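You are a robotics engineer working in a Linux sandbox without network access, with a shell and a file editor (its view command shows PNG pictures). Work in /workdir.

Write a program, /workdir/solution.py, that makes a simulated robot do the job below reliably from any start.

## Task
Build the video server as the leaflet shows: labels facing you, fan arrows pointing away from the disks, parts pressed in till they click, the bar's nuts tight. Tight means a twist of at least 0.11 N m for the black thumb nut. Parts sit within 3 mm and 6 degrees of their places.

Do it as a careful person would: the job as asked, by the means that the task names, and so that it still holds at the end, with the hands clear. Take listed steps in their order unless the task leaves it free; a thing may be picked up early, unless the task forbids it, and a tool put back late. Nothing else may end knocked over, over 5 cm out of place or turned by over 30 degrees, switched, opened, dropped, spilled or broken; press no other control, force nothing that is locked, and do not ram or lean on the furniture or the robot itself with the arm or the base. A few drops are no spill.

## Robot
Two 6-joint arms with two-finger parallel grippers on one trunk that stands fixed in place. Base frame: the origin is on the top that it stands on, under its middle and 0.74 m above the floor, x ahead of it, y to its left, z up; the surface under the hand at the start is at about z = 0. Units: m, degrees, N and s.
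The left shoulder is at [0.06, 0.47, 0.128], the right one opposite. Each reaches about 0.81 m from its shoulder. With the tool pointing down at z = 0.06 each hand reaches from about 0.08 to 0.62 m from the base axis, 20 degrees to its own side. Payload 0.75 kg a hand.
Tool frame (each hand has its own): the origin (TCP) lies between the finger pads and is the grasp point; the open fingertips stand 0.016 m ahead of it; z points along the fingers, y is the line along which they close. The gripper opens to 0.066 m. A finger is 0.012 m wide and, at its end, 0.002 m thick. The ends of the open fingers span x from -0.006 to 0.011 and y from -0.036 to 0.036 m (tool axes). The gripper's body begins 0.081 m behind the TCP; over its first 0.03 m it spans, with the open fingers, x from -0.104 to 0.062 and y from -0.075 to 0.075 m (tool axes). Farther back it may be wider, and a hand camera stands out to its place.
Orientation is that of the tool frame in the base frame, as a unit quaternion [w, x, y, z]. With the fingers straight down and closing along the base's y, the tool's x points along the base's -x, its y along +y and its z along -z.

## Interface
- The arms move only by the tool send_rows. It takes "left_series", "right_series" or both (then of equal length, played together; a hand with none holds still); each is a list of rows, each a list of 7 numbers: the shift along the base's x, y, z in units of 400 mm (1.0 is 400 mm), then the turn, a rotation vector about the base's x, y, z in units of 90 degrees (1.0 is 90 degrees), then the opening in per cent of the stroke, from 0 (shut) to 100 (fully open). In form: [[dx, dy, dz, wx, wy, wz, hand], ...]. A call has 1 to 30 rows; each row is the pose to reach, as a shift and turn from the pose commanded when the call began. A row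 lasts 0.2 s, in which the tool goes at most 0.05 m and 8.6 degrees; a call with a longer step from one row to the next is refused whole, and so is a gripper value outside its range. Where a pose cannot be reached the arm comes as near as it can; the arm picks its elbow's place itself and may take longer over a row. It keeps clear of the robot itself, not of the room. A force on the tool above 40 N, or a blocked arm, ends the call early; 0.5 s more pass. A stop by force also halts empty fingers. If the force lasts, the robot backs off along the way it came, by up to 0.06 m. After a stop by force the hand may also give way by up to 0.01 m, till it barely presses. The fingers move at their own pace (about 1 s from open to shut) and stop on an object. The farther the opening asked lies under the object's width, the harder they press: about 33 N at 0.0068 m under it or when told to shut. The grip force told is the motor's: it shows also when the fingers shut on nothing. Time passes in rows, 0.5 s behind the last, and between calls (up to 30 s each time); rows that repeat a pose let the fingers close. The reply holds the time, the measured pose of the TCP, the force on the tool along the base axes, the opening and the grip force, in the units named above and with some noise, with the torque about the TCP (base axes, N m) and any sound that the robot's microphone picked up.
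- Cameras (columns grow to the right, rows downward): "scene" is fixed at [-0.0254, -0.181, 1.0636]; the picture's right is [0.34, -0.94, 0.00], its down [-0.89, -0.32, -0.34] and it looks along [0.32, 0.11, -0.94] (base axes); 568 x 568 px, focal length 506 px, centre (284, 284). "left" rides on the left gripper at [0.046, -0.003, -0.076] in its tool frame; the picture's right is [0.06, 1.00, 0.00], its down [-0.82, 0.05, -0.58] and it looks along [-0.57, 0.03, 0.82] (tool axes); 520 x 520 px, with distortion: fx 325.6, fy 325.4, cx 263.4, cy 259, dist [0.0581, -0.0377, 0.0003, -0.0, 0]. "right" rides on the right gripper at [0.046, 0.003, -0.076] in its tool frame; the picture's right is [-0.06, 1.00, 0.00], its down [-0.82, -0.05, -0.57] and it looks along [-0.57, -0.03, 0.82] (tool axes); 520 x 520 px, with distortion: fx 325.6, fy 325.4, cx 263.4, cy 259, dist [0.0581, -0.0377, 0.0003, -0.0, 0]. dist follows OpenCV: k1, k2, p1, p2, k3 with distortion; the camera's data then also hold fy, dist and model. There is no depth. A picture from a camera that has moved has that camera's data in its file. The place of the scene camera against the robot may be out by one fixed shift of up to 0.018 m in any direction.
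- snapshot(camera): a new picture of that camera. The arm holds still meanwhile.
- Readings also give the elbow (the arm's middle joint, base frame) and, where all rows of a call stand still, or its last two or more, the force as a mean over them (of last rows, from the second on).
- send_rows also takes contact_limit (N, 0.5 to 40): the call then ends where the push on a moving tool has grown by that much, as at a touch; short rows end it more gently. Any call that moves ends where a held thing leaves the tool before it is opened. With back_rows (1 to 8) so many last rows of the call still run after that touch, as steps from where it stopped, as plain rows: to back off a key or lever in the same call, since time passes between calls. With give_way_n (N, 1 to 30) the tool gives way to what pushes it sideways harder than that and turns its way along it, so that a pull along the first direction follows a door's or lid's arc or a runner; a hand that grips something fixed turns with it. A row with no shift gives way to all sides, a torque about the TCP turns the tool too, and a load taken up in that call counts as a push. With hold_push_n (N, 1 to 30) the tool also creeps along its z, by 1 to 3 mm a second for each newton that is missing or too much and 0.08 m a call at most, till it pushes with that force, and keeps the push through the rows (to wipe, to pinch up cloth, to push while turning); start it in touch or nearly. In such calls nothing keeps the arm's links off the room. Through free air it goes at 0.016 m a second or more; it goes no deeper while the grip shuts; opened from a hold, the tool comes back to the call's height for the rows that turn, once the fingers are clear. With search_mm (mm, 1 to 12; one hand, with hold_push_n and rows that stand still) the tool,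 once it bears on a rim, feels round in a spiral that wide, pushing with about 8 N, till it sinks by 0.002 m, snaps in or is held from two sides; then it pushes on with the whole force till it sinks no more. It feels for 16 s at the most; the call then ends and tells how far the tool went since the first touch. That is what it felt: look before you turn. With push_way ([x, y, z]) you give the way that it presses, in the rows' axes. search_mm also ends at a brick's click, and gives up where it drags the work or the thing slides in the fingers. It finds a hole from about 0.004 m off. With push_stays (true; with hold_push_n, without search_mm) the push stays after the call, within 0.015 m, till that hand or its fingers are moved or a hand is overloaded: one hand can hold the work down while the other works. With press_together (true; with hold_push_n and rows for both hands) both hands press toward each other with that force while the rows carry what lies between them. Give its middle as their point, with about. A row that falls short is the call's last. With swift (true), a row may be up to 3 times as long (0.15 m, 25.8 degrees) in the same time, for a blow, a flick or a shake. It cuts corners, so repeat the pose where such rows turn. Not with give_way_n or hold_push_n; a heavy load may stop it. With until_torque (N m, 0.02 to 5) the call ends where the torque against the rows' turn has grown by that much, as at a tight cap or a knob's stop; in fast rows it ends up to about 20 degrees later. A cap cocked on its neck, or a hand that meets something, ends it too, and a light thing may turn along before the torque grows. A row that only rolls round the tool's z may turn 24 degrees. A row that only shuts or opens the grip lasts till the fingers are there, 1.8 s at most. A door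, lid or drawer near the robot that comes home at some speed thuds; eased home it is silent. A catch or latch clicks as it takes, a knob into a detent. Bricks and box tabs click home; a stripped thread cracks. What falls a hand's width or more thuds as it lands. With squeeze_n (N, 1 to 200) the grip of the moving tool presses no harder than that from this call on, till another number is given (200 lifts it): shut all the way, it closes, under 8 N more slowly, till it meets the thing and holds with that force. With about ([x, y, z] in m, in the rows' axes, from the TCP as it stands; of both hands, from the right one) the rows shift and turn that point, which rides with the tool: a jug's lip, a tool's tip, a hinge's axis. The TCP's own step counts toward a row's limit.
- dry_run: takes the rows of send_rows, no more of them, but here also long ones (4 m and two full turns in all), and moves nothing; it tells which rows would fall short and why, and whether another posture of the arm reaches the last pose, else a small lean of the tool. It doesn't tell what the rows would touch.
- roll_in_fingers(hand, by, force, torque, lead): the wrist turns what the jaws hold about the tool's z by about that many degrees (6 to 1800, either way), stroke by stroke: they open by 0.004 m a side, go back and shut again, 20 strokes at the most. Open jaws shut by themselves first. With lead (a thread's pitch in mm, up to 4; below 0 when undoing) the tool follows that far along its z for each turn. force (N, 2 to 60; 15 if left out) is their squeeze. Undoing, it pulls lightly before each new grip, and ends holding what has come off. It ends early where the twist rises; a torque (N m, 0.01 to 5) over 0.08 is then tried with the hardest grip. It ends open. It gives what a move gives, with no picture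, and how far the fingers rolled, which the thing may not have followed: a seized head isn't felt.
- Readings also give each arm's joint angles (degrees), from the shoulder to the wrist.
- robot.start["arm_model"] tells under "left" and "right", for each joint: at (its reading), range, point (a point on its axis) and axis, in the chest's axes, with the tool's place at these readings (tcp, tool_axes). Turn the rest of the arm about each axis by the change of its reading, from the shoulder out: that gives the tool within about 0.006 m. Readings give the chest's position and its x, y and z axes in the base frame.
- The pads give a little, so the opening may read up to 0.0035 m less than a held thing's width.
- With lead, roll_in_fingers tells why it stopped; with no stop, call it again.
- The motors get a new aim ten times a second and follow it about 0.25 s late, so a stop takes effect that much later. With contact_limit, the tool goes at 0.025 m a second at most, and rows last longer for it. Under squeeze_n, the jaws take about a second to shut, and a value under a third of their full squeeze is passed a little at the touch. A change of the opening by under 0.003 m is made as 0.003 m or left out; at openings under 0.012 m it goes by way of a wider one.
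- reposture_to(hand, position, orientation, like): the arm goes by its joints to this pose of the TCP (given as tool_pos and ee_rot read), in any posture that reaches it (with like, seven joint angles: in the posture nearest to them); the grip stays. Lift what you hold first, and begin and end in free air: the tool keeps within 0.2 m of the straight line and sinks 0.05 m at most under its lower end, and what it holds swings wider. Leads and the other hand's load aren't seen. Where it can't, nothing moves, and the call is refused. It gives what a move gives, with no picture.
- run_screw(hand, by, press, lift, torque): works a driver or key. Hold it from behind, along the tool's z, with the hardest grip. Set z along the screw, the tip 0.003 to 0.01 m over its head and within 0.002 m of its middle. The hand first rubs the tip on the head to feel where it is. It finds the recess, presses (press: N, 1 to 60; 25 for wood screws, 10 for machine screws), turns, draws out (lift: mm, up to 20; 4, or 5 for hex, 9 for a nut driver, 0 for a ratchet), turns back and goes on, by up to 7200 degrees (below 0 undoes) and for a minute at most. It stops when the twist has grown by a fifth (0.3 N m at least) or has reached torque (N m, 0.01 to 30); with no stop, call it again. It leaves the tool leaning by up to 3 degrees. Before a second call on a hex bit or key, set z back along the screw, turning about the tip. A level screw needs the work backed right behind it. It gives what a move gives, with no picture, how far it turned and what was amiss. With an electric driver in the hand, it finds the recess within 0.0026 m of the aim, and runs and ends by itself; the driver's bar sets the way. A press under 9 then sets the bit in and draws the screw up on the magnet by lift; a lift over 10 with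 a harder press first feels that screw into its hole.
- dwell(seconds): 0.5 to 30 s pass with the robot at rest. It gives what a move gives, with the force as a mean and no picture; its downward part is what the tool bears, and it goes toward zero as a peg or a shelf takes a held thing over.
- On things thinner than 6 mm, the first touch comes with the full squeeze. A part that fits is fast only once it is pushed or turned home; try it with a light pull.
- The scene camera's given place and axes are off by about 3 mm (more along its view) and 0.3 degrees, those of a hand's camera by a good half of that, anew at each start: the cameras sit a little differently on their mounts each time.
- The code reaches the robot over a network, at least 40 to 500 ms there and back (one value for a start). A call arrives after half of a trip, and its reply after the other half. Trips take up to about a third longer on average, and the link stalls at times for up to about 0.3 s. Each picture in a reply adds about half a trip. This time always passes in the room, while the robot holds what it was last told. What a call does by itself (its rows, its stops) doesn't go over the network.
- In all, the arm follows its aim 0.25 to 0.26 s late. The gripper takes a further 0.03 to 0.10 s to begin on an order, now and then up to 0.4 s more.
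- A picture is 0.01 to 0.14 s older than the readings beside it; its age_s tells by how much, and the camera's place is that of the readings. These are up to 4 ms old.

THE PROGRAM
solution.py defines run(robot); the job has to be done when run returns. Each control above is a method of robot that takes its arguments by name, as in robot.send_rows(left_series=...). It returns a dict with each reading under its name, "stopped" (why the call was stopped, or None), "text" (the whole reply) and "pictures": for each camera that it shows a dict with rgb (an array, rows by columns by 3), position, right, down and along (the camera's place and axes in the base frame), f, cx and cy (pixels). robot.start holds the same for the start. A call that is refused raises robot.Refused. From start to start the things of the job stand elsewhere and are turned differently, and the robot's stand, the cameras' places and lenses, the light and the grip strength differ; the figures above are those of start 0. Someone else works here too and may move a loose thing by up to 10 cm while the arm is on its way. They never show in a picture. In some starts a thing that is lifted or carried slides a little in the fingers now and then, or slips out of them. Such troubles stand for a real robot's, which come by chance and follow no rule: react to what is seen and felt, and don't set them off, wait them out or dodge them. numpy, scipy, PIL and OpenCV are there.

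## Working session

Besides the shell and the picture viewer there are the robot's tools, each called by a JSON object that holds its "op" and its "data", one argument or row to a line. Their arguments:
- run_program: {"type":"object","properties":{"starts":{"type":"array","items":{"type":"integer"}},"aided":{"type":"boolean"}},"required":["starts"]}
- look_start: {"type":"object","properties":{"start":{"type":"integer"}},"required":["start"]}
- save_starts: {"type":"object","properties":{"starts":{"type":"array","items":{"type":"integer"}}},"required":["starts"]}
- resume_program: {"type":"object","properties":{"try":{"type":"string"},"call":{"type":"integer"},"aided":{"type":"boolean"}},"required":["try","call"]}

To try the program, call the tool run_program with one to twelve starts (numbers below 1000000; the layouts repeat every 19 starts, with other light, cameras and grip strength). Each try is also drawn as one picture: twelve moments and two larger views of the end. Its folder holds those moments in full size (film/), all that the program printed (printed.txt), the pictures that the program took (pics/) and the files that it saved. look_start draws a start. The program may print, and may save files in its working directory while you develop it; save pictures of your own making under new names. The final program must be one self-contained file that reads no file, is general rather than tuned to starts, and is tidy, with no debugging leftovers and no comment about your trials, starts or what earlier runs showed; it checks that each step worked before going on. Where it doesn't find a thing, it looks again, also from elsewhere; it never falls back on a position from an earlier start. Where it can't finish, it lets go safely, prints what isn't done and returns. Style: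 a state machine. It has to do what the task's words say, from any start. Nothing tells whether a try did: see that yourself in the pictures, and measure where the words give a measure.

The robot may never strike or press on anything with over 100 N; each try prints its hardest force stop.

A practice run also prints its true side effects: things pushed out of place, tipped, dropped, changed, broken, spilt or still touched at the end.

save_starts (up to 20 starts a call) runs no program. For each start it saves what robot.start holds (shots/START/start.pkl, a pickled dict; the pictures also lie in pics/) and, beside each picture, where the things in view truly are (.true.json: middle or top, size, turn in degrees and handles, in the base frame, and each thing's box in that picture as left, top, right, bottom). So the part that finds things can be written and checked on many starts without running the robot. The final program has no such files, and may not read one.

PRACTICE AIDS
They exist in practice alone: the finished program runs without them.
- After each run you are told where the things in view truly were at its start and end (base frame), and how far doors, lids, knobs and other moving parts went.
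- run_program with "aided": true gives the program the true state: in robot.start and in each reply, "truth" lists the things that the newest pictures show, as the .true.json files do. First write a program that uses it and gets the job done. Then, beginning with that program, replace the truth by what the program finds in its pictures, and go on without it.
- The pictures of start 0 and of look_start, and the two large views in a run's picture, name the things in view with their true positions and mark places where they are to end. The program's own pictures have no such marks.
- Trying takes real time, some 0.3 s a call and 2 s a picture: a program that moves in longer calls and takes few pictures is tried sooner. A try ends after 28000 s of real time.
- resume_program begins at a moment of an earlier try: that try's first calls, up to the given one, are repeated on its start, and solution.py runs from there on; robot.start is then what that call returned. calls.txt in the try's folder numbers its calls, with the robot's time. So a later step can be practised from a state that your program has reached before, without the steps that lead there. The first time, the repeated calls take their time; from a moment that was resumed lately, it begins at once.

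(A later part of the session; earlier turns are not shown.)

```bash
cd /workdir && cat src/g_arm.py
```

```text
# ----------------------------------------------------------------------------
# An arm: moving it to where it is meant to be, and looking with its camera
# ----------------------------------------------------------------------------

class Trouble(Exception):
    """A step did not go as planned."""


def camera_pose(picture):
    pose = shift(*1000 * np.array(picture["position"]))
    pose[:3, :3] = Rotation.from_matrix(np.c_[picture["right"], picture["down"], picture["along"]]).as_matrix()
    return pose


class Encoder:
    """Turns a picture's camera pose, which is finer and newer than the last reading, into a
    reading. The two differ by a mount on the tool and by a shift in the base frame."""

    def __init__(self):
        self.rows, self.values, self.turns = [np.c_[np.zeros((3, 3)), 0.15 * np.eye(3)]], [np.zeros(3)], []

    def tool(self, reading, camera):
        self.rows.append(np.c_[reading[:3, :3], np.eye(3)])
        self.values.append(camera[:3, 3] - reading[:3, 3])
        self.turns.append(reading[:3, :3].T @ camera[:3, :3])
        places = np.linalg.lstsq(np.vstack(self.rows), np.concatenate(self.values), rcond=None)[0]
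        self.mount = shift(*places[:3])
        self.mount[:3, :3] = Rotation.from_matrix(self.turns).mean().as_matrix()
        return shift(*-places[3:]) @ camera @ inv(self.mount)


class Lag:
    """How far each joint stays behind its aim: a sag, and a friction band on the side of its
    last motion. Both grow with the arm's weight on the joint, and are learnt from the readings."""

    TYPICAL = np.array([[0, 0, 0.12, 0], [0, -1.5, 0.17, 0.8], [0, -1.35, 0.15, 0.62],
                        [0, -4.5, 0.1, 2], [0, -4.5, 0.15, 2], [0, -5, 0.14, 2]])
    ROW_SCATTER, EXACT_SCATTER = np.array([0.14, 0.16, 0.23, 0.19, 0.22, 0.23]), np.full(6, 0.06)
    GIVE = np.array([0.18, 0.18, 0.157, 0.62, 0.62, 0.62])
    PRESLIDE = 0.07

    def __init__(self, chain):
        self.chain, self.values = chain, self.TYPICAL.copy()
        self.covariance = np.array([spread(0.1, 0.01 + 0.22 * abs(sag), 0.04, 0.01 + 0.2 * band)
                                    for _, sag, _, band in self.TYPICAL])
        self.side, self.moved, self.weight = np.zeros(6), np.zeros(6), 0.0

    def terms(self, q, side):
        """What the values are multiplied by."""
        pose, points, axes = self.chain.links(q)
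        elbow, wrist, hand = (np.cross(point - points, axes)[:, 2] / 1000
                              for point in (points[2], points[3], apply(pose, (-10, 0, -100))))
        lever = hand + 0.3 * wrist + 0.5 * elbow * (np.arange(6) < 2)
        return np.c_[np.ones(6), lever, side, side * np.abs(lever)]

    def give(self, q, weight):
        """How much farther the aim has to lie for a weight between the fingers."""
        pose, points, axes = self.chain.links(q)
        return -self.GIVE * weight * np.cross(pose[:3, 3] - points, axes)[:, 2] / 1000

    def aim(self, q, side=np.zeros(6)):
        return q + self.give(q, self.weight) + (self.terms(q, side) * self.values).sum(1)

    def aims(self, q, path):
        aims, steps = [], np.diff([q, *path], axis=0)
        for step, goal in zip(steps, path):
            self.side = np.clip(self.side + step / self.PRESLIDE, -1, 1)
            aims.append(self.aim(goal, self.side))
        self.moved = np.abs(steps).sum(0)
        self.covariance[:, 0, 0] += min(0.015 + 0.002 * norm(self.moved), 0.09) ** 2
        return np.array(aims)

    def learn(self, q, aim, scatter):
        terms, misses = self.terms(q, self.side), aim - self.aim(q, self.side)
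        for j in np.flatnonzero((np.abs(self.side) == 1) & (self.moved > 2 * scatter) & (np.abs(misses) < 1)):
            covariance = self.covariance[j]
            gain = covariance @ terms[j] / (terms[j] @ covariance @ terms[j] + scatter[j] ** 2)
            self.values[j] += gain * misses[j]
            covariance -= np.outer(gain, terms[j] @ covariance)


class Arm:
    """All poses are true ones of the tool, in the kit's frame."""

    HOME, HUB = np.array([10.0, -25.0, 105.0, 0.0, 100.0, 0.0]), np.array([35.0, -5.0, 95.0, 0.0, 80.0])
    EFFORT = np.array([1, 1, 1, 0.7, 0.7, 0.5])
    SWEET_SPOT, TOUCH, BLOCK = 17, 12, 18

    def __init__(self, robot, side, world):
        self.robot, self.side, self.world, self.chain = robot, side, world, Chain(side)
        self.lag, self.opening, self.load = Lag(self.chain), STROKE, None
        self.clicked = self.slipped = False
        self.read(robot.start)
        self.encoder = Encoder()
        self.encoder.tool(self.reading, camera_pose(robot.start["pictures"][side]))
        self.mount, self.patch = self.encoder.mount, np.eye(4)
        self.calibration = Calibration(self.chain, world.stand.pose, self.mount)
        self.aim, self.held_width, self.misses, self.barred = None, 0.0, 0, []

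    # Readings and kinematics

    def read(self, reply):
        w, x, y, z = reply[self.side + "_ee_rot"]
        self.reading = shift(*1000 * np.array(reply[self.side + "_tool_pos"]))
        self.reading[:3, :3] = Rotation.from_quat([x, y, z, w]).as_matrix()
        q = self.chain.joints(self.reading)
        self.q = q if np.isfinite(q).all() else np.delete(reply[self.side + "_joint angles"], 2)
        self.width, self.upthrust = 1000 * reply[self.side + "_width"], reply[self.side + "_ft_force"][2]
        self.reply = self.listen(reply)

    def listen(self, reply):
        self.clicked |= any(word in reply.get("heard", "") for word in ("snap", "click"))
        self.slipped |= "left the tool" in (reply.get("stopped") or "")
        return reply

    def pose_at(self, q):
        return self.patch @ self.calibration.camera(q) @ inv(self.mount)

    @property
    def pose(self):
        return self.pose_at(self.q)

    @property
    def twist(self):
        return self.q[5] * self.chain.sign

    def joints(self, poses):
        return self.calibration.joints(inv(self.patch) @ poses @ self.mount)

    def slack(self, q):
        """How many degrees these postures are from the arm's limits; below 0 if beyond."""
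        ends = np.minimum(q - self.chain.LOW, self.chain.HIGH - q).min(-1) - 2.5
        folded = 106 + 0.3 * np.maximum(150 - np.abs(q[..., 5]), 0) - q[..., 4]
        return np.nan_to_num(np.min([ends, folded, q[..., 2] - self.chain.CRANK - 9], 0), nan=-99)

    # Motion

    def sync(self, aim):
        """Sets the commanded pose outright. For a short way, this is more exact than rows."""
        pose = self.chain.tool(aim)
        x, y, z, w = Rotation.from_matrix(pose[:3, :3]).as_quat().tolist()
        self.read(self.robot.reposture_to(hand=self.side, position=(pose[:3, 3] / 1000).tolist(),
                                          orientation=[w, x, y, z], like=np.insert(aim, 2, 0).tolist()))
        self.aim = None if self.reply["stopped"] else aim
        return self.reply["stopped"]

    def play(self, aims, **options):
        """Sends joint aims as rows. Returns why they were stopped, if they were."""
        if self.aim is None and self.sync(self.lag.aim(self.q)):
            return self.reply["stopped"]
        smooth = [self.aim]
        for aim in aims:
            gap, angle = gap_between(self.chain.tool(smooth[-1]), self.chain.tool(aim))
            smooth += list(np.linspace(smooth[-1], aim, 2 + int(max(gap / 49, angle / 8.4)))[1:])
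        for first in range(1, len(smooth), 30):
            origin, chunk = self.chain.tool(self.aim), smooth[first:first + 30]
            rows = [[*(step_between(origin, self.chain.tool(aim)) / np.repeat([400, 90], 3)).tolist(),
                     float(np.clip(100 * self.opening / STROKE, 0, 100))] for aim in chunk]
            self.read(self.robot.send_rows(**{self.side + "_series": rows}, **options))
            self.aim = chunk[-1]
            if self.reply["stopped"] or "short" in self.reply["text"]:
                self.aim = None
                return self.reply["stopped"] or "fell short"

    def paced(self, path, speed):
        """Rows along a fine path of postures, starting and ending gently."""
        poses = self.chain.tool(path)
        gaps = norm(np.diff(poses[:, :3, 3], axis=0), axis=1) / (0.2 * speed)
        angles = deg(norm(np.diff(poses[:, :3, :3], axis=0), axis=(1, 2))) / 2 ** 0.5 / min(7.6, 1 + speed / 12)
        length = np.r_[0, np.cumsum(np.maximum(gaps, angles) + 1e-9)]
        rows = 1
        while True:
            pace = np.minimum(np.minimum(np.arange(1, rows + 1), np.arange(rows, 0, -1)) * 0.4 + (speed < 70), 1)
            if pace.sum() >= length[-1]:
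                marks = np.cumsum(pace) / pace.sum() * length[-1]
                return [np.array([np.interp(mark, length, joint) for joint in path.T]) for mark in marks]
            rows += 1

    def line(self, start, goal):
        """Postures along the straight way between two poses."""
        step = step_between(start, goal)
        path = self.joints(np.array([nudged(start, step * t) for t in np.linspace(0, 1, 12)]))
        if not np.isfinite(path).all():
            raise Trouble("the way is out of reach")
        return path

    def follow(self, legs, free=True, settle=2):
        """Runs legs of (path, speed). Free motion teaches the lag and must not be stopped."""
        rows = [row for path, speed in legs for row in self.paced(path, speed)]
        stopped = self.play(self.lag.aims(self.q, rows + rows[-1:] * settle))
        if stopped and free:
            self.barred.append(rows[-1])
            raise Trouble("the arm was stopped: " + stopped)
        if free:
            self.lag.learn(self.q, self.aim, Lag.ROW_SCATTER)

    def slide(self, goal, free=True):
        """Goes straight to a pose in short, exact moves. Joints that turn round first take up
        their friction. Close by the robot's own body, only rows are accepted."""
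        start, step = self.pose, step_between(self.pose, goal)
        length = norm(step[:3]) + 2 * norm(step[3:])
        shares = list(np.linspace(0, 1, 2 + int(length / 30))[1:])
        if length > 3 and ((self.line(start, goal)[-1] - self.q) * self.lag.side < -0.15)[1:3].any():
            shares.insert(0, 1.5 / length)
        for share in shares:
            aims = self.lag.aims(self.q, self.line(start, nudged(start, share * step))[-1:])
            try:
                stopped = self.sync(aims[0])
            except self.robot.Refused:
                stopped = self.play(aims.repeat(3, 0))
            if stopped:
                raise Trouble("the arm was stopped: " + stopped)
            if free and self.upthrust < self.TOUCH:
                self.lag.learn(self.q, self.aim, Lag.EXACT_SCATTER)

    def settle_at(self, goal, tolerance=0.5):
        """Comes down to a pose, again if it lands too far beside it, unless something is in the way."""
        for attempt in range(4):
            if attempt:
                self.slide(shift(z=2.5) @ goal)
            self.slide(goal)
            if self.upthrust > self.BLOCK:
                return self.relax(2)
            if norm(step_between(goal, self.pose)[:3] * [1, 1, 0.6]) < tolerance * (1 + 0.3 * attempt):
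                break

    def press(self, force):
        """Leans straight down, by aiming each joint as far beyond as it will give."""
        give = self.lag.give(self.q, -force)
        side = np.where(np.abs(give) > 0.3, np.sign(give), self.lag.side)
        shares = [*np.linspace(0, 1, 3 + int(force / 5)), 1, 1]
        self.play([self.lag.aim(self.q, side) + share * give for share in shares])

    def turning_rows(self, axis, angles):
        return [[0.0, 0.0, 0.0, *(axis * angle / 90).tolist(), 100 * self.opening / STROKE] for angle in angles]

    def push(self, force, seconds=0.6, rock=0, **options):
        """Lets the robot press straight down, while the hand stands still or rocks to and fro
        by some degrees. Returns why it stopped, if it did."""
        rows = self.turning_rows(self.reading[:3, 1], rock * np.sin(np.linspace(0, 2 * np.pi, round(seconds / 0.2))))
        way = (self.reading @ inv(self.pose))[:3, :3] @ -Z
        self.read(self.robot.send_rows(**{self.side + "_series": rows}, hold_push_n=force,
                                       push_way=way.tolist(), **options))
        self.aim = None
        return self.reply["stopped"] or ""

    def relax(self, force=0):
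        """Takes all force off what the hand touches, or all but this much downward."""
        aim = self.lag.aim(self.q) + self.lag.give(self.q, -force)
        if self.aim is None:
            self.sync(aim)
        else:
            self.play(np.linspace(self.aim, aim, 3)[1:])

    def grip(self, opening):
        self.opening = min(opening, STROKE)
        return self.play([self.lag.aim(self.q) if self.aim is None else self.aim])

    def roll(self, angle, torque, pace=23.9):
        """Turns the hand about its own axis until the torque is met. Returns whether it was."""
        if self.aim is None:
            self.relax()
        turns = [*np.linspace(0, angle, 1 + int(np.ceil(abs(angle) / pace))), angle]
        rows = self.turning_rows(self.chain.tool(self.aim)[:3, 2], turns)
        self.read(self.robot.send_rows(**{self.side + "_series": rows}, until_torque=torque))
        self.aim = self.aim + np.eye(6)[5] * self.chain.sign * angle
        if self.reply["stopped"] or "short" in self.reply["text"]:
            self.aim = None
        return "torque" in (self.reply["stopped"] or "")

    # The load

    def take(self, part, grip):
        """Notes a part as held. The pads centre and align it; the rest is as the hand came down."""
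        miss = inv(part.pose @ grip) @ self.pose
        part.in_hand = inv(grip @ shift(miss[0, 3], 0, miss[2, 3]) @ ry(turn_of(miss)[1]))
        part.carrier, self.load, self.lag.weight, self.held_width = None, part, part.kind.weight, self.width
        self.slipped, self.misses = False, 0

    def let_go(self):
        self.load.in_hand, self.load, self.lag.weight = None, None, 0.0

    def dropped(self):
        return self.load and (self.slipped or self.width < min(self.held_width - 1.5, 0.6 * self.held_width))

    def find_load(self, view):
        """Fits the load to a view, as it was taken and as it may have slid. A small one lies in the
        fingers' shadow, so a slide is believed only if it is plain to see."""
        part, pad, axes = self.load, self.pose @ shift(*TIP - 6 * Z), np.kron(np.eye(2), self.pose[:3, :3])
        slides = Slides(view, part, pad)

        def fitted(pose, handicap):
            part.pose = pose
            fit = align([view], [part], pad[:3, 3], axes @ spread(0.8, 0.4, 0.8, 1, 1.5, 1) @ axes.T)
            return slides.score() - handicap, fit.share, part.pose

        taken = fitted(self.pose @ part.in_hand, -0.3 * part.kind.small)
        guesses = [(pose, handicap) for swivel, handicap in ((0.5, 0.08), (12, 0.16))
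                   for pose in slides.likely_poses(swivel)]
        _, part.share, part.pose = max([taken, *(fitted(*guess) for guess in guesses)], key=lambda result: result[0])
        if len(part.likely_poses()) > 1:
            read_marks(part, view)
        part.in_hand = inv(self.pose) @ part.pose

    # Finding a way

    def clear(self, q, relief, ease=TRAVEL):
        """Whether the arm, with its load or with open fingers, is clear of everything in these postures."""
        poses = self.pose_at(q)
        free = relief.admits(poses, self.width if self.load else STROKE, ease)
        if self.load:
            free &= relief.above(poses @ self.load.in_hand, self.load.kind.skin,
                                 relief.MAPS[ease, 0], 1.6 * relief.HEADROOM[ease, 0]) > 0
        free &= base_clearance(self.chain, q, self.width if self.load else STROKE) > (8 if ease > TIGHT else -4)
        _, joints, _ = self.chain.links(q + self.calibration.offsets)
        forearm = apply(self.calibration.base, np.linspace(joints[:, 2], joints[:, 3], 8))
        heights = relief.height(forearm[..., 0], forearm[..., 1], 5)
        return free & (forearm[..., 2] - 45 > heights).all(0)

    def raised(self, q):
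        """Postures above this one: straight up, and swung up at the shoulder."""
        straight = self.joints(np.array([shift(z=height) @ self.pose_at(q) for height in (35, 80)]))
        swung = np.clip(q + np.outer((5, 12, 20, 30), [0, -1, 0, 0, 1, 0]), self.chain.LOW + 3, self.chain.HIGH - 3)
        return [*straight[self.slack(straight) > -1], *swung]

    def route(self, start, goal):
        """The quickest legs between two postures, by way of others. Less room means less speed."""
        relief = self.world.relief(self.load)
        first = np.arange(6) < np.c_[[1, 3, 5]]
        others = (start + goal) / 2 + np.random.default_rng(0).normal(size=(120, 6)) * [25, 25, 25, 20, 25, 20]
        others = np.vstack([np.c_[[self.HUB] * 2, [start[5], goal[5]]],
                            np.where(first, start, goal), np.where(first, goal, start), others])
        others = others[self.slack(others) > 0]
        others = others[self.clear(others, relief)]
        nodes = np.array([start, goal, *self.raised(start), *self.raised(goal), *others[:30]])
        costs, legs = 12 + norm((nodes[:, None] - nodes) * self.EFFORT, axis=2), {}
        while len(legs) < 400:
            totals, before = dijkstra(costs, indices=0, return_predecessors=True)
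            if totals[1] == np.inf:
                break
            hops = [(before[1], 1)]
            while hops[0][0]:
                hops.insert(0, (before[hops[0][0]], hops[0][0]))
            if all(hop in legs for hop in hops):
                return [legs[hop] for hop in hops]
            a, b = next(hop for hop in hops if hop not in legs)
            path = np.linspace(nodes[a], nodes[b], 3 + int(np.abs(nodes[a] - nodes[b]) @ [1, 1, 0.8, 0.4, 0.4, 0.25]))
            for ease, speed, toll in ((TRAVEL, 220, 1), (NEAR, 90, 6), (TIGHT, 45, 20), (None, 0, np.inf)):
                if not ease or self.clear(path[2 * (a == 0):len(path) - (b == 1)], relief, ease).all():
                    costs[a, b], legs[a, b] = toll * costs[a, b], (path, speed)
                    break
        raise Trouble("there is no clear way")

    def over(self, pose, least):
        """The lowest posture straight above a pose from which the arm can travel."""
        q = self.joints(np.array([shift(z=height) @ pose for height in np.arange(least, 160, 8)]))
        q = q[np.logical_and.accumulate(self.slack(q) > -2)]
        if not len(q):
            raise Trouble("there is no room above")
        relief = self.world.relief(self.load)
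        return q[sum(self.clear(q, relief, ease) for ease in (TRAVEL, NEAR, TIGHT)).argmax()]

    def way_up(self, least):
        """The leg that takes the hand out from between things."""
        return self.line(self.pose, self.pose_at(self.over(self.pose, least))), 90

    def rise(self, least):
        self.follow([self.way_up(least)], free=False, settle=0)

    def travel(self, goal, before=(), after=()):
        """Goes to a posture through free air, between the given legs."""
        self.opening = self.opening if self.load else STROKE
        start = before[-1][0][-1] if before else self.q
        self.follow([*before, *self.route(start, goal), *after])
        self.patch = np.eye(4)

    def park(self):
        if np.abs(self.q - self.HOME).max() > 5:
            self.travel(self.HOME)

    # Sight

    def riders(self):
        return [Body(finger_mask(round(self.width)), inv(self.mount))]

    def snap(self):
        picture = self.listen(self.robot.snapshot(camera=self.side))["pictures"][self.side]
        q = self.q = self.chain.joints(self.encoder.tool(self.reading, camera_pose(picture)))
        if self.load:
            self.load.pose = self.pose @ self.load.in_hand
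        view = View(picture, self.patch @ self.calibration.camera(q), self.world.bodies(), self.riders())
        view.q = q
        return view

    def register(self, view):
        """Lays a view on the kit's edges. Returns the fit, if it can be trusted."""
        view.pose = expected = self.calibration.camera(view.q)
        fit = align([view], self.world.kit, expected[:3, 3], self.calibration.doubt(view.q), move_views=True)
        if fit.share > 0.35 and fit.count > 25:
            return fit
        view.pose = expected

    def track(self, view, carrier):
        """Follows the chassis or the tray, if it is seen much better somewhere else than where it was."""
        riders = [carrier, *(part for part in self.world.parts if part.carrier is carrier)]
        results, before, usual = [], carrier.pose, np.trace(self.calibration.doubt(view.q)[:2, :2]) ** 0.5
        for doubt, handicap in ((usual, 0), (2.5, 0.07), (8, 0.15)):
            fit = align([view], riders, self.pose[:3, 3], spread(doubt, doubt, 0.3, 0.03, 0.03, doubt / 2.5))
            results.append((fit.share - handicap, fit, carrier.pose))
            self.world.move(carrier, before)
            if fit.share > 0.7:
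                break
        _, fit, pose = max(results, key=lambda result: result[0])
        if fit.share > 0.45 and fit.count > 60 and norm(fit.step[:2]) + abs(fit.step[5]) > 0.8 + 1.5 * usual:
            self.world.move(carrier, pose)

    def look(self, carrier=None):
        """A picture, with its pose corrected by the kit. It also teaches the calibration."""
        self.patch = np.eye(4)
        view = self.snap()
        if carrier:
            self.track(view, carrier)
        fit = self.register(view)
        if fit:
            self.calibration.add(view.q, nudged(view.pose, fit.bias), fit.information)
            self.patch = view.pose @ inv(self.calibration.camera(view.q))
        return view

    def would_see(self, q, point):
        x, y, z = apply(inv(self.calibration.camera(q)), point)
        return abs(x) < 0.5 * z and -0.55 * z < y < 0.3 * z

    def vantage(self, point, distance, dislike=lambda ways: 0, slants=(0, 15, 30, 45), near=None):
        """A posture from which the camera sees the point, if there is one. Dislike rates the ways of looking."""
        circle = np.arange(0, 360, 22.5)
        slant, azimuth, roll = (a.ravel() for a in np.meshgrid(slants, circle, circle))
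        cameras = np.tile(np.eye(4), (len(slant), 1, 1))
        cameras[:, :3, :3] = spin(2, azimuth) @ spin(1, 180 - slant) @ spin(2, roll)
        ways = cameras[:, :3, 2].copy()
        cameras[:, :3, 3] = point - distance * ways
        q = self.calibration.joints(cameras @ rx(-self.SWEET_SPOT))
        cost = norm((q - (self.q if near is None else near)) * self.EFFORT, axis=1) + 0.6 * slant + dislike(ways)
        cost += sum(200 * (norm((q - barred) * self.EFFORT, axis=1) < 30) for barred in self.barred)
        order = np.flatnonzero((self.slack(q) > 0) & ((slant > 0) | (azimuth == 0)))
        order = order[np.argsort(cost[order])]
        relief, screen = self.world.relief(self.load), self.world.relief(self.load, *self.world.unsurveyed)
        sight = np.outer(np.linspace(0, distance - 25, 80), Z)
        for first in range(0, len(order), 24):
            ids = order[first:first + 24]
            ids = ids[self.clear(q[ids], relief) & (screen.above(cameras[ids], sight) > 0)]
            if len(ids):
                return q[ids[0]]

    def find_kit(self):
        """The first sighting of the kit, which is told by its two green boards."""
        for k in range(6):
            posture = self.vantage(np.array([10.0, 0, 20]) + 30 * (k % 3) * self.chain.sign * Y, 340,
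                                   lambda ways: 90 * norm(ways - rz(25 * (k % 2))[:3, :3] @ [0.4, 0, -0.9], axis=1))
            if posture is not None:
                self.travel(posture)
            view = self.snap()
            for pose in [inv(place) @ view.pose for place in green_places(view)]:
                view.pose = pose
                pivot = view.on_level(view.centre - [0, 100], PCB)
                align([view], self.world.kit, pivot, spread(9, 9, 7, 2.5, 2.5, 2.5), move_views=True, finest=2)
                fit = align([view], self.world.kit, view.pose[:3, 3], spread(3, 3, 3, 0.7, 0.7, 0.7), move_views=True)
                if fit.share > 0.42:
                    self.calibration.add(view.q, view.pose, fit.information)
                    self.world.stand.pose = self.calibration.base
                    return view
        raise Trouble("the kit is not to be seen")

    def find_fingers(self, views):
        """Corrects the camera's place on the hand by the open fingers in some pictures."""
        fingers = Body(fingertip_shape(self.width), np.eye(4))
        views = [copy.copy(view) for view in views]
        for view in views:
            view.pose, view.scenery, view.riders = self.mount, [BACKDROP], []
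        fit = align(views, [fingers], self.mount[:3, 3], spread(1.8, 1.4, 2.2, 0.15, 0.15, 0.15))
        if fit.share > 0.3:
            self.mount = inv(fingers.pose) @ self.mount


def green_places(view):
    """Poses of the kit that lay its boards on the green in a picture, the best first."""
    pitch = 6.0
    xs, ys = np.arange(-330, 330, pitch), np.arange(-420, 420, pitch)
    points = np.stack(np.meshgrid(xs, ys, [PCB], indexing="ij"), -1).reshape(-1, 3)
    colours = view.colours(view.project(points).reshape(len(xs), len(ys), 2), 1.5)
    shown = view.sees(view.scene()[-1:], points).reshape(len(xs), len(ys))
    green = colours[..., 1] > 1.25 * np.maximum(colours[..., 0], colours[..., 2]) + 2
    evidence = (shown * np.where(green, 1, -0.25)).astype(np.float32)
    grid = np.stack(np.meshgrid(np.arange(-162, 163, pitch), np.arange(-240, 241, pitch), indexing="ij"), -1)
    peaks = []
    for yaw in (-12, -6, 0, 6, 12):
        x, y = np.moveaxis(grid @ rz(yaw)[:2, :2], -1, 0)
        pattern = np.full(x.shape, -0.7, np.float32)
        for (x0, x1), (y0, y1) in (MAINBOARD, BACKPLANE):
            pattern[(x > x0) & (x < x1) & (y > y0) & (y < y1)] = 1
        score = cv2.filter2D(evidence, -1, pattern, borderType=cv2.BORDER_CONSTANT)
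        peaks += [(score[i, j] * (1 - abs(yaw) / 200), xs[i], ys[j], yaw)
                  for i, j in np.argwhere((score == cv2.dilate(score, np.ones((15, 15)))) & (score > 0))]
    places = []
    for _, x, y, yaw in sorted(peaks, reverse=True):
        if all(norm(place[:2, 3] - (x, y)) > 40 for place in places):
            places.append(shift(x, y) @ rz(yaw))
    return places[:3]
```

```bash
cd /workdir && cat dev/t_bias.py dev/devjob.py dev/replay.py dev/build.py; ls runs/034_start9504; cat runs/034_start9504/printed.txt | head -5
```

```text
exec(open('/workdir/dev/t_job.py').read())
_rng=np.random.default_rng(6); _ins=Job.insert; _H=[]
def _insert(self):
    a=_rng.uniform(0,2*np.pi); d=_rng.uniform(*BIAS)*np.array([np.cos(a),np.sin(a),0]); R=self.arm.pose[:3,:3]
    self.part.in_hand=shift(*d@R)@self.part.in_hand; _H.clear(); _H.append(self.part.in_hand)
    if BIAS[1]: print('      bias',d[:2].round(1))
    try: return _ins(self)
    finally: _H.clear()
_insert.__name__='insert'; Job.insert=_insert
_de=Job.descend; _sl=Arm.slide; _R=[]
def _slide(self,goal,free=True):
    _sl(self,goal,free); _R.append(step_between(goal,self.pose))
Arm.slide=_slide
def _descend(self,heights,allowance):
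    b=_R[-1]; _R.clear(); r=_de(self,heights,allowance)
    print('      down %4d off %s from %s to %s lag %s xy %s %s'%(self.arm.robot.n,(self.tool_at(0)@_H[0]-self.target())[:2,3].round(1),b[:3].round(1),np.round(heights,1),np.array(_R)[:,2].round(1),_R[-1][:2].round(1),'ok' if r else 'NO')); return r
Job.descend=_descend
BIAS=(0,0)
"""Logging round the Job."""
import resource
def instrument(job_class,clock,pictures=True):
    STATES='survey choose search examine plan approach grasp carry set_down insert press screw return_to_nut regrip release check recover give_up finish'.split()
    def wrap_state(name):
        f=getattr(job_class,name)
        def g(self):
            c=time.process_time()
            try: return f(self)
            finally:
                a=self.arm; p=self.part; txt=''
                if name in('survey','search'): txt='missing '+str({k.name:n for k,n in self.finder.missing().items()})+(' at %s'%self.finder.visited[-1][:2] if self.finder.visited else '')
                if name=='survey': txt+='\n'+'\n'.join('      %s %s up %s share %.2f ev %s'%(q.kind.name,q.pose[:3,3].round(1),q.pose[2,:3].round(2),q.share,q.evidence.round()) for q in self.world.parts)
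                if name in('examine','approach') and p: txt='%s %s up %s share %.2f ev %s'%(p.kind.name,p.pose[:3,3].round(1),p.pose[2,:3].round(2),p.share,p.evidence.round())
                T=self.transfer
                if name=='plan' and T: q=T.arm.joints(np.array([T.start@T.grip,T.target@T.grip])); txt='%s %s w%.0f ->%s %s cost %.1f tilt %.0f/%.0f q %s'%(p.kind.name,T.arm.side,T.width,T.role,T.target[:3,3].round(),T.cost,*(deg(np.arccos(-(P@T.grip)[2,2]*.999999)) for P in (T.start,T.target)),q.round().astype(int).tolist())
                if name=='grasp': txt='width %.1f'%a.width+(' miss %s'%step_between(p.pose@T.grip,a.pose).round(1))
                if name=='carry' and a.load: txt='share %.2f in hand %s ev %s'%(p.share,step_between(inv(T.grip),p.in_hand).round(1),p.evidence.round())
                if name in('insert','lower','press','set_down') and a.load: txt='height %.1f miss %s clicked %s F %s'%(self.height(),step_between(self.tool_at(self.height()),a.pose).round(1),a.clicked,a.reply.get(a.side+'_ft_force'))
                if name=='screw': txt='twist %.0f firm %d width %.1f'%(a.twist,self.firm,a.width)
                if name=='regrip': txt='miss %s width %.1f'%(step_between(self.nut_grip()[0],a.pose).round(1),a.width)
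                if name!='choose': print('%4d %6.1f cpu %4.1f %s %-8s %s'%(getattr(self.arm.robot,'n',0),clock(self),time.process_time()-c,a.side[0],name,txt))
        g.__name__=name; setattr(job_class,name,g)
    for n in STATES: wrap_state(n)
    track=Arm.track
    def tracked(self,view,carrier):
        P=carrier.pose; track(self,view,carrier); s=step_between(P,carrier.pose)
        if norm(s)>1e-3: print('      moved','chassis' if carrier is self.world.chassis else 'tray',s[[0,1,5]].round(1))
    Arm.track=tracked
def rss(): return resource.getrusage(resource.RUSAGE_SELF).ru_maxrss/1024
"""Replays a logged try with the source it ran with. usage: exec, then job=replay('012',start,n) stops when call n+1 is asked for."""
import sys,glob as _g,time; sys.path.insert(0,'/workdir/dev')
import rec
class Stop(BaseException): pass
class Replay:
    class Refused(Exception): pass
    def __init__(s,run):
        s.log=rec.load(run); s.n=0; s.until=1e9; s.start=s.full(0); s.hook=None
    def full(s,n):
        r=dict(s.log[n]['reply']); r['pictures']={c:dict(p,rgb=rec.rgb(p)) for c,p in r['pictures'].items()}; return r
    def __getattr__(s,name):
        def call(**k):
            if s.n>=s.until or s.n+1>=len(s.log): raise Stop
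            if s.log[s.n].get('refusals'): raise s.Refused(s.log[s.n]['refusals'].pop(0)['reply']['text'])
            s.n+=1; assert s.log[s.n]['name']==name,(s.n,name,s.log[s.n]['name']); return s.full(s.n)
        return call
def load_src(batch):
    for f in sorted(_g.glob(f'/workdir/runs/{batch}_src/*.py')): exec(compile(open(f).read(),f,'exec'),globals())
    t=open('/workdir/dev/lib.py').read(); exec(t[t.index('np.set_printoptions'):],globals())
def replay(batch,start,n=1e9,quiet=True):
    R=Replay(f'/workdir/runs/{batch}_start{start}'); R.until=n; job=Job(R); JOB[:]=[job]
    import io,contextlib
    with contextlib.redirect_stdout(io.StringIO()) if quiet else contextlib.nullcontext():
        try: job.run()
        except Stop: pass
    return job
JOB=[]
def new_code(job,*names):
    """Takes the present versions of some source files."""
    for n in names: f=_g.glob(f'/workdir/src/{n}_*.py')[0]; exec(compile(open(f).read(),f,'exec'),globals())
    for o in [job,job.finder,*job.arms,*job.finder.views,*(a.lag for a in job.arms)]: o.__class__=globals()[type(o).__name__]
"""Joins src/*.py into one file."""
import glob,sys
DOC='''"""Builds the video server in the order of its leaflet.

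The hand cameras find the kit and its parts by fitting models of them to the edges in
their pictures. The same fits calibrate the arms against the kit as the work goes on.
For each step a planner picks an arm and a grip, if need be with a stop to take the part
anew. The state machine at the end carries the steps out, and checks each of them.
"""

'''
text=DOC+'\n\n\n'.join(open(f).read().strip('\n') for f in sorted(glob.glob('/workdir/src/*.py')))+'\n'
open(sys.argv[1] if len(sys.argv)>1 else '/workdir/dev/final.py','w').write(text)
calls.txt
film
film.png
pics
printed.txt
solution.py
The heat sink is in.
The push pin is in.
The push pin is in.
The memory module is in.
The memory module is in.
```

```bash
cd /workdir && cat dev/t_job.py dev/rec.py; cat runs/034_start9501/pics/040_left.json; ls runs/034_start9501/pics/*.png | sed 's/.*\///' | tr '\n' ' '; echo; ls runs/034_start9504/pics/*.png | sed 's/.*\///' | tr '\n' ' '; nproc
```

```text
exec(open('/workdir/dev/harness.py').read()); exec(open('/workdir/dev/devjob.py').read())
_T=[0.]
_read=Arm.read
def _read2(self,reply):
    _read(self,reply); _T[0]=reply.get('time_s',0)
    if reply.get('stopped') or reply.get('heard') or 'short' in reply.get('text',''): print('      !',str(reply.get('stopped'))[:90],'|',reply.get('heard'),'|',[l[:120] for l in extra(reply) if 'short' in l])
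    for l in extra(reply):
        if 'felt' in l or 'sank' in l or 'search' in l: print('      ?',l[:160])
Arm.read=_read2
instrument(Job,lambda j:_T[0])
_rv=Finder.revisit
def _rv2(self,view,part):
    _rv(self,view,part); cv2.imwrite('o%04d_see.jpg'%JOB[0].arm.robot.n,overlay(view,view.scene([part]),[part]+self.world.kit,label='%d %s'%(JOB[0].arm.robot.n,part.kind.name)),[1,85])
Finder.revisit=_rv2
_fl=Arm.find_load
def _fl2(self,view,*a):
    r=_fl(self,view,*a); part=self.load; cv2.imwrite('o%04d_load.jpg'%JOB[0].arm.robot.n,overlay(view,view.scene([part]),[part]+self.world.kit,label='%d %s'%(JOB[0].arm.robot.n,part.kind.name)),[1,85]); return r
Arm.find_load=_fl2
JOB=[]
@guarded
def run(robot):
    job=Job(robot); JOB.append(job)
    if 'UPTO' in globals(): job.steps=job.steps[:UPTO]
    t0=time.process_time()
    try: job.run()
    finally:
        msg='left %d setbacks %d cpu %.0f rss %.0f'%(len(job.steps),job.setbacks,time.process_time()-t0,rss()); print('END',msg); _print(msg)
import pickle,time,cv2,os,numpy as np
class Rec:
    """Wraps the robot and logs every call."""
    def __init__(s,robot):
        s.r=robot; s.Refused=robot.Refused; s.start=robot.start; s.n=0; s.note=None
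        s.f=open('log.pkl','wb'); s.save('start',{},robot.start,0)
    def save(s,name,k,r,dt):
        d=dict(r); d['pictures']={c:{a:b for a,b in p.items() if a!='rgb'} for c,p in r.get('pictures',{}).items()}
        for c,p in r.get('pictures',{}).items(): d['pictures'][c]['png']=cv2.imencode('.png',p['rgb'])[1]
        pickle.dump(dict(n=s.n,name=name,args=k,reply=d,dt=dt,note=s.note),s.f); s.f.flush()
    def __getattr__(s,name):
        def call(**k):
            t=time.time()
            try: r=getattr(s.r,name)(**k)
            except s.Refused as e:
                s.save('refused',k,dict(text=str(e)),0); raise
            if name!='dry_run': s.n+=1
            s.save(name,k,r,time.time()-t); return r
        return call
def load(run):
    out=[]; f=open(os.path.join(run,'log.pkl'),'rb')
    while True:
        try:
            d=pickle.load(f)
            if d['name']=='refused': out[-1].setdefault('refusals',[]).append(d)
            else: out.append(d)
        except (EOFError,pickle.UnpicklingError): return out
def rgb(p): return cv2.imdecode(p['png'],1)
{"position": [0.3539, 0.2682, 0.2967], "right": [-0.7038, 0.7104, 0.0082], "down": [0.6764, 0.6665, 0.3133], "along": [0.2171, 0.2261, -0.9497], "f": 325.6, "cx": 263.4, "cy": 259.0, "fy": 325.4, "dist": [0.0581, -0.0377, 0.0003, -0.0, 0], "model": "radial", "age_s": 0.037}000_left.png 000_right.png 000_scene.png 006_right.png 008_right.png 010_right.png 013_right.png 015_right.png 017_right.png 020_right.png 022_right.png 024_right.png 027_right.png 031_left.png 033_left.png 035_left.png 038_left.png 040_left.png 042_left.png 045_left.png 049_right.png 058_right.png 066_right.png 068_right.png 080_right.png 087_right.png 089_right.png 104_right.png 125_right.png 138_right.png 154_right.png 158_right.png 172_right.png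 179_right.png 196_right.png 213_right.png 215_right.png 223_right.png 244_right.png 246_right.png 249_right.png 256_right.png 271_right.png 273_right.png 276_right.png 287_right.png 301_right.png 303_right.png 305_right.png 314_right.png 321_right.png 327_right.png 333_right.png 341_right.png 358_right.png 360_right.png 367_right.png 384_right.png 386_right.png 393_right.png 406_right.png 409_left.png 411_left.png 413_left.png 416_left.png 418_left.png 420_left.png 422_left.png 424_left.png 426_left.png 428_left.png 430_left.png 434_right.png 437_left.png 440_right.png 442_right.png 445_left.png 448_right.png 451_right.png 454_left.png 457_right.png 460_left.png 462_left.png 464_left.png 467_left.png 469_left.png 471_left.png 474_right.png 477_left.png 480_right.png 484_left.png 487_right.png 489_right.png 492_left.png 494_left.png 497_right.png 500_left.png 504_right.png 507_left.png 510_right.png 512_right.png 514_right.png 516_right.png 519_left.png 523_right.png 525_right.png 528_left.png 530_left.png 532_left.png 534_left.png 537_right.png 539_right.png 543_left.png 546_right.png 548_right.png 551_left.png 554_right.png 557_left.png 559_left.png 561_left.png 564_left.png 566_left.png 569_right.png 572_left.png 575_right.png 578_left.png 580_left.png 582_left.png 586_right.png 589_left.png 592_right.png 595_left.png 598_right.png 601_left.png 603_left.png 606_right.png 610_left.png 613_right.png 615_right.png 617_right.png 619_right.png 621_right.png 623_right.png 626_left.png 628_left.png 630_left.png 
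000_left.png 000_right.png 000_scene.png 006_right.png 008_right.png 011_right.png 013_right.png 016_right.png 018_right.png 020_right.png 023_right.png 025_right.png 028_right.png 032_left.png 034_left.png 037_left.png 039_left.png 041_left.png 044_left.png 046_left.png 050_right.png 064_right.png 077_right.png 079_right.png 088_right.png 096_right.png 098_right.png 109_right.png 120_right.png 133_right.png 151_right.png 153_right.png 166_right.png 182_right.png 185_right.png 199_right.png 221_right.png 223_right.png 226_right.png 236_right.png 258_right.png 260_right.png 270_right.png 281_right.png 284_right.png 286_right.png 293_right.png 300_right.png 307_right.png 315_left.png 327_right.png 329_right.png 331_right.png 333_right.png 336_right.png 345_right.png 351_right.png 353_right.png 355_right.png 358_right.png 365_right.png 371_right.png 373_right.png 375_right.png 378_right.png 385_right.png 387_right.png 393_right.png 395_right.png 397_right.png 400_right.png 407_right.png 413_right.png 415_right.png 417_right.png 419_right.png 427_right.png 433_right.png 435_right.png 437_right.png 439_right.png 447_right.png 453_right.png 455_right.png 457_right.png 459_right.png 466_right.png 473_right.png 475_right.png 477_right.png 479_right.png 486_right.png 492_right.png 495_right.png 497_right.png 499_right.png 510_right.png 516_right.png 518_right.png 520_right.png 523_right.png 535_right.png 541_right.png 543_right.png 545_right.png 547_right.png 555_right.png 561_right.png 563_right.png 565_right.png 569_right.png 571_right.png 573_right.png 575_right.png 586_right.png 595_right.png 599_right.png 601_right.png 611_right.png 629_right.png 631_right.png 648_right.png 652_right.png 655_right.png 666_right.png 686_right.png 688_right.png 705_right.png 709_right.png 711_right.png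 720_right.png 733_right.png 736_right.png 750_right.png 754_right.png 756_right.png 763_right.png 785_right.png 2
```

```bash
cd /workdir && cat src/d_vision.py
```

```text
# ----------------------------------------------------------------------------
# Pictures, and fitting shapes to their edges
# ----------------------------------------------------------------------------

class View:
    """A picture with its lens, the camera's pose and what is known to be in it: the
    scenery, and the riders, whose poses are given in the camera's frame."""

    def __init__(self, picture, pose, scenery=(), riders=()):
        self.rgb, self.pose, self.scenery, self.riders = picture["rgb"], pose, scenery, riders
        self.focal = np.array([picture["f"], picture.get("fy", picture["f"])], float)
        self.centre = np.array([picture["cx"], picture["cy"]], float)
        self.lens = np.array(picture.get("dist", np.zeros(5)), float)
        self.size = np.array(self.rgb.shape[1::-1])

    def scene(self, bodies=()):
        return [*bodies, *(body for body in self.scenery if body not in bodies),
                *(Body(rider.shape, self.pose @ rider.pose) for rider in self.riders)]

    def bend(self, xy):
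        x, y = xy[..., 0], xy[..., 1]
        k1, k2, p1, p2, k3 = self.lens
        r = np.minimum(x * x + y * y, 1.8)
        radial = 1 + r * (k1 + r * (k2 + r * k3))
        return np.stack([x * radial + 2 * p1 * x * y + p2 * (r + 2 * x * x),
                         y * radial + 2 * p2 * x * y + p1 * (r + 2 * y * y)], -1)

    def pixels(self, xy):
        return self.bend(xy) * self.focal + self.centre

    def slopes(self, pixels):
        bent = (np.asarray(pixels, float) - self.centre) / self.focal
        xy = bent
        for _ in range(4):
            xy = xy + bent - self.bend(xy)
        return xy

    def project(self, points):
        local = apply(inv(self.pose), points)
        return self.pixels(local[..., :2] / np.maximum(local[..., 2:], 1.0))

    def inside(self, pixels, margin=0):
        return np.all((pixels >= margin) & (pixels <= self.size - 1 - margin), -1)

    def rays(self, pixels):
        xy = self.slopes(pixels)
        return np.concatenate([xy, np.ones_like(xy[..., :1])], -1) @ self.pose[:3, :3].T

    def on_level(self, pixels, height):
        rays, eye = self.rays(pixels), self.pose[:3, 3]
        return eye + rays * (height - eye[2]) / np.minimum(rays[..., 2:], -1e-3)

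    def colours(self, pixels, blur):
        """The blurred picture's colours at an array of pixels."""
        flat = pixels.reshape(len(pixels), -1, 2).astype(np.float32)
        low = np.clip([flat[..., k].min() - 3 * blur for k in (0, 1)], 0, self.size - 2).astype(int)
        high = np.clip([flat[..., k].max() + 3 * blur + 2 for k in (0, 1)], 2, self.size).astype(int)
        image = cv2.GaussianBlur(self.rgb[low[1]:high[1], low[0]:high[0]].astype(np.float32), (0, 0), blur)
        values = cv2.remap(image, flat - low.astype(np.float32), None, cv2.INTER_LINEAR,
                           borderMode=cv2.BORDER_REPLICATE)
        return values.reshape(pixels.shape[:-1] + (3,))

    def cast(self, scene, xy):
        """For rays of these slopes: the depth, the body hit and its colour."""
        xy = xy.astype(np.float32)
        order = np.argsort(xy[:, 0])
        x, y = xy[order].T
        rays = np.stack([x, y, np.ones_like(x)])
        depth = np.full(len(x), np.inf, np.float32)
        hit = np.full(len(x), -1)
        colour = np.full((len(x), 3), np.nan, np.float32)
        for index, body in enumerate(scene):
            shape, local = body.shape, inv(self.pose) @ body.pose
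            corners = apply(local, shape.corners)
            flat = corners[:, :2] / np.maximum(corners[:, 2:], 1e-3)
            low, high = np.minimum.reduceat(flat, shape.starts), np.maximum.reduceat(flat, shape.starts)
            ahead = np.maximum.reduceat(corners[:, 2], shape.starts) > 0
            first, last = np.searchsorted(x, low[:, 0]), np.searchsorted(x, high[:, 0])
            for k in np.flatnonzero(ahead & (last > first)):
                band = y[first[k]:last[k]]
                ids = first[k] + np.flatnonzero((band > low[k, 1]) & (band < high[k, 1]))
                if not len(ids):
                    continue
                solid = shape.solids[k]
                normals = solid.planes[:, :3] @ local[:3, :3].T
                offsets = solid.planes[:, 3] + normals @ local[:3, 3]
                front = offsets < 0
                if not front.any():
                    continue
                nearness = (normals / offsets[:, None]).astype(np.float32) @ rays[:, ids]
                enter, leave = nearness[front].min(0), nearness[~front].max(0, initial=1e-9)
                got = enter > np.maximum(leave, 1 / depth[ids])
                face = nearness[front][:, got].argmin(0)
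                shade = 0.7 + 0.3 * solid.planes[front, :3] @ body.pose[2, :3]
                ids = ids[got]
                depth[ids], hit[ids] = 1 / enter[got], index
                colour[ids] = shade[face, None] * solid.colour
        back = np.argsort(order)
        return depth[back], hit[back], colour[back]

    def sees(self, scene, points, slack=1.0):
        local = apply(inv(self.pose), points)
        xy = local[:, :2] / np.maximum(local[:, 2:], 1.0)
        return ((local[:, 2] > 1) & self.inside(self.pixels(xy), 3)
                & (self.cast(scene, xy)[0] > local[:, 2] - slack))


class Edges:
    """How well a picture shows the edges of some bodies, as they are shifted sideways.

    Across each edge the expected run of colours is compared with the picture. The bodies
    are taken to move together, by a step about the pivot."""

    HALF = 7
    VIVID = (2 * np.eye(3) - 1 / 3).astype(np.float32)

    def __init__(self, view, scene, bodies, pivot, reach=5.0, grain=1.0, most=700, marks_only=False):
        self.count, self.weight, self.likeness, self.jacobian = 0, np.zeros(0), np.zeros((0, 1)), np.zeros((0, 6))
        self.pitch = pitch = 0.5 * grain
        eye, to_camera = view.pose[:3, 3], inv(view.pose)
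        points, tangents = [], []
        for body in bodies:
            shape = body.shape
            ways = unit(apply(inv(body.pose), eye) - shape.points)
            facing = np.einsum("nkj,nj->nk", shape.sides, ways) > 0
            shown = np.where(shape.smooth, facing[:, 0] != facing[:, 1], facing.any(1))
            shown &= np.where(shape.outward.any(1), (shape.outward * ways).sum(1) > 0.33, not marks_only)
            points.append(apply(body.pose, shape.points[shown]))
            tangents.append(shape.tangents[shown] @ body.pose[:3, :3].T)
        points, tangents = np.vstack(points), np.vstack(tangents)
        ids = np.flatnonzero(view.inside(view.project(points), 3 + 3 * grain))
        ids = ids[np.random.default_rng(0).permutation(len(ids))[:4 * most]]
        ids = ids[view.sees(scene, points[ids], 0.4)][:int(1.6 * most)]
        if not len(ids):
            return
        local, along = apply(to_camera, points[ids]), tangents[ids] @ view.pose[:3, :3]
        xy = local[:, :2] / local[:, 2:]
        way = along[:, :2] - xy * along[:, 2:]
        way, length = unit(way), np.minimum(norm(way, axis=1), 1)
        across = way[:, ::-1] * [-1, 1]
        pixel = 1 / view.focal[0]

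        # The expected profiles, blurred like the picture.
        spots = (np.arange(-self.HALF - 3, self.HALF + 3) + 0.5) * pitch
        colours = view.cast(scene, (xy[:, None] + across[:, None] * spots[:, None] * pixel).reshape(-1, 2))[2]
        jumps = np.diff(colours.reshape(len(ids), -1, 3), axis=1) @ self.VIVID
        own = norm(jumps[:, self.HALF + 2], axis=1)
        keep = np.flatnonzero((own > 9) & np.isfinite(jumps).all((1, 2)))[:most]
        if not len(keep):
            return
        lag = np.arange(-self.HALF - 2, self.HALF + 3)
        kernel = np.exp(-0.5 * ((lag[2:-2, None] - lag) / 2.2) ** 2)
        window = np.exp(-0.5 * (lag[2:-2] / 4.5) ** 2)
        expected = np.einsum("ij,njc->nic", kernel / kernel[self.HALF].sum(), jumps[keep])
        ids, local, xy, way, across = ids[keep], local[keep], xy[keep], way[keep], across[keep]

        # The profiles in the picture, and their likeness to the expected ones at each shift.
        span = int(np.ceil(reach / pitch))
        spots = (np.arange(-self.HALF - span - 1, self.HALF + span + 1) + 0.5) * pitch * pixel
        lines = xy[:, None] + across[:, None] * spots[:, None]
        lines = view.pixels(lines)[:, None] + (way[:, None] * np.c_[[-1.2, 0, 1.2]] * grain)[:, :, None]
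        seen = view.colours(lines, 0.65 * grain).mean(1) @ self.VIVID
        seen = np.lib.stride_tricks.sliding_window_view(np.diff(seen, axis=1), 2 * self.HALF + 1, axis=1)
        strength = np.sqrt(np.einsum("nic,i->n", expected ** 2, window))
        energy = np.einsum("nsci,nsci,i->ns", seen, seen, window.astype(np.float32))
        overlap = np.einsum("nsci,nic->ns", seen, (expected * window[:, None]).astype(np.float32))
        floor = 2.5 ** 2 + (0.12 * strength) ** 2
        self.likeness = overlap / strength[:, None] / np.sqrt(energy + floor[:, None])
        self.shifts = np.arange(-span, span + 1) * pitch
        self.weight = np.minimum(own[keep] / 45, 1.0) * length[keep]
        self.count, self.points = len(ids), points[ids]
        pull = np.c_[across, -(across * xy).sum(1)] / local[:, 2:] / pixel @ view.pose[:3, :3].T
        self.jacobian = np.c_[pull, rad(np.cross(self.points - pivot, pull))]

    def likeness_at(self, steps):
        """Each edge's likeness after each of these steps."""
        index = np.rint((self.jacobian @ steps.T - self.shifts[0]) / self.pitch).astype(int)
        values = np.take_along_axis(self.likeness, np.clip(index, 0, len(self.shifts) - 1), 1)
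        return np.where((index >= 0) & (index < len(self.shifts)), values, 0)

    def merit(self, steps):
        return self.weight @ np.maximum(self.likeness_at(steps), 0) ** 2

    def offsets(self, step, sigma):
        """Where each edge is found near its place after the step, and how surely."""
        now = self.jacobian @ step
        odds = np.exp(12 * (self.likeness - 0.55) - 0.5 * ((self.shifts - now[:, None]) / sigma) ** 2)
        total = odds.sum(1) + 1e-12
        found = odds @ self.shifts / total
        return found, self.weight * total / (total + 3) / (1 + ((found - now) / sigma) ** 2)


class Fit:
    """The step that lays edges on a picture, its information, the bias that the prior gave
    it and the share of edges found."""

    def __init__(self, edge_sets, prior, start=None, search=0):
        edge_sets = [e for e in edge_sets if e.count]
        self.step, self.bias, self.information = np.zeros(6), np.zeros(6), np.zeros((6, 6))
        self.share, self.count = 0.0, sum(e.weight.sum() for e in edge_sets)
        if not edge_sets:
            return
        centre = np.zeros(6) if start is None else start
        stiffness, step = inv(prior), np.zeros(6)
        if search:
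            step = self.best_guess(edge_sets, prior, search)
        for sigma in (4, 3, 2.5, 2, 2, 2):
            information, pull = np.zeros((6, 6)), np.zeros(6)
            for e in edge_sets:
                found, weight = e.offsets(step, sigma * e.pitch)
                weight = weight / (1.6 * e.pitch) ** 2 / np.sqrt(1 + e.count / 60)
                information += e.jacobian.T * weight @ e.jacobian
                pull += e.jacobian.T * weight @ found
            step = np.linalg.solve(information + stiffness, pull + stiffness @ centre)
        self.step, self.information = step, information
        self.bias = step - np.linalg.solve(information + 0.02 * stiffness, pull + 0.02 * stiffness @ centre)
        self.share = sum(e.weight @ np.clip(e.likeness_at(step[None])[:, 0] * 2.5 - 0.75, 0, 1)
                         for e in edge_sets) / self.count

    @staticmethod
    def best_guess(edge_sets, prior, tries):
        rng, root = np.random.default_rng(1), np.linalg.cholesky(prior)
        steps = np.vstack([np.zeros(6), rng.normal(size=(tries, 6)) @ root.T])
        for scale in (0.4, 0.2, 0.1, 0):
            merit = sum(e.merit(steps) for e in edge_sets)
            merit *= 1 - 0.01 * (np.linalg.solve(root, steps.T) ** 2).sum(0)
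            best = steps[np.argsort(-merit)[:8]]
            steps = np.vstack([best, np.repeat(best, tries // 16, 0)
                               + scale * rng.normal(size=(8 * (tries // 16), 6)) @ root.T])
        return best[0]


def align(views, bodies, pivot, prior, move_views=False, finest=1.0):
    """Lays the bodies on their edges in the views, from coarse to fine. Moves either the
    bodies together or the views. Returns the last fit, with the whole step."""
    points = np.vstack([apply(body.pose, body.shape.points[::3]) for body in bodies])
    steps = np.linalg.cholesky(prior).T[:, None]
    blur = size = 0.0
    for view in views:
        shown = points[view.inside(view.project(points))]
        if len(shown):
            moved = shown + steps[..., :3] + np.cross(rad(steps[..., 3:]), shown - pivot)
            blur = max(blur, np.median(norm(view.project(moved) - view.project(shown), axis=(0, 2))))
            size = max(size, np.ptp(view.project(shown), axis=0).max())
    grains = [grain for grain, least in ((5, 10), (3, 4.5), (1.8, 1.8))
              if blur > least and finest < grain < size / 14] + [finest]
    total = np.zeros(6)
    for stage, grain in enumerate(grains):
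        reach = 4.5 * grain if stage else np.clip(2.4 * blur, 4 * grain, 45)
        edge_sets = [Edges(view, view.scene(bodies), bodies, pivot, reach, grain, 700 if grain < 2 else 350)
                     for view in views]
        fit = Fit(edge_sets, prior, -total, search=500 if stage == 0 and blur > 1.8 else 0)
        motion = nudged(shift(*pivot), fit.step) @ shift(*-pivot)
        for thing in views if move_views else bodies:
            thing.pose = (inv(motion) if move_views else motion) @ thing.pose
        total, pivot = total + fit.step, apply(inv(motion) if move_views else motion, pivot)
    fit.step = total
    return fit


class Slides:
    """Searches a view for the ways in which a held part may have slid and swivelled between the pads."""

    def __init__(self, view, part, pad):
        self.view, self.part, self.pad = view, part, pad

    def edges(self, reach):
        """The part's edges, and how much each moves with a slide, from 0 to 1."""
        edges = Edges(self.view, self.view.scene([self.part]), [self.part], self.pad[:3, 3], reach)
        return edges, np.hypot(*(unit(edges.jacobian[:, :3]) @ self.pad[:3, [0, 2]]).T)

    def score(self):
        """The share of the edges found, among those that tell of a slide."""
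        edges, moving = self.edges(0.5)
        weight = edges.weight * np.minimum(moving / 0.15, 1) ** 4
        return weight @ np.clip(edges.likeness.max(1) * 2.5 - 0.75, 0, 1) / (weight.sum() + 1)

    @staticmethod
    def motions(slides):
        motions = np.tile(np.eye(4), (len(slides), 1, 1))
        motions[:, :3, :3], motions[:, [0, 2], 3] = spin(1, slides[:, 2]), slides[:, :2]
        return motions

    def likely_poses(self, swivel):
        """The best few poses. The edges that cross the hand are followed far, first with some slack."""
        edges, moving = self.edges(60)
        ids = np.flatnonzero(moving > 0.88)[:100]
        if not len(ids):
            return []
        points = np.c_[apply(inv(self.pad), edges.points[ids]), np.ones(len(ids))].T.astype(np.float32)
        across = unit((edges.jacobian[ids, :3] @ self.view.pose[:3, :3])[:, :2]).T.astype(np.float32)
        likeness = np.pad(np.maximum(edges.likeness[ids, 1:-1], 0) ** 2, ((0, 0), (1, 1)))

        def places(slides):
            poses = (inv(self.view.pose) @ self.pad @ self.motions(slides)).astype(np.float32)
            x, y, z = np.moveaxis(poses[:, :3] @ points, 1, 0)
            return (x * across[0] + y * across[1]) / z * np.float32(self.view.focal[0] / edges.pitch)

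        rng, scatter, sag = np.random.default_rng(1), np.array([5, 5, swivel]), -4 * np.r_[self.pad[2, [0, 2]], 0]
        slides, origin = sag + scatter * rng.normal(size=(12000, 3)), places(np.zeros((1, 3))) - len(edges.shifts) / 2
        for slack, scale in ((11, 0.15), (5, 0.06), (3, 0.025), (1, 0)):
            index = np.clip((places(slides) - origin).astype(int), 0, len(edges.shifts) - 1)
            merit = cv2.dilate(likeness, np.ones((1, slack)))[np.arange(len(ids)), index] @ edges.weight[ids]
            slides, best = slides[np.argsort(merit * (0.03 * norm((slides - sag) / scatter, axis=1) ** 2 - 1))], []
            while len(best) < 20 and len(slides):
                best.append(slides[0])
                slides = slides[norm((slides - slides[0]) / [5, 5, 12], axis=1) > 0.3]
            changes = scale * scatter * rng.normal(size=(100 * len(best), 3))
            slides = np.vstack([best, np.repeat(best, 100, 0) + changes])
        return self.pad @ self.motions(np.array(best[:3])) @ inv(self.pad) @ self.part.pose
```

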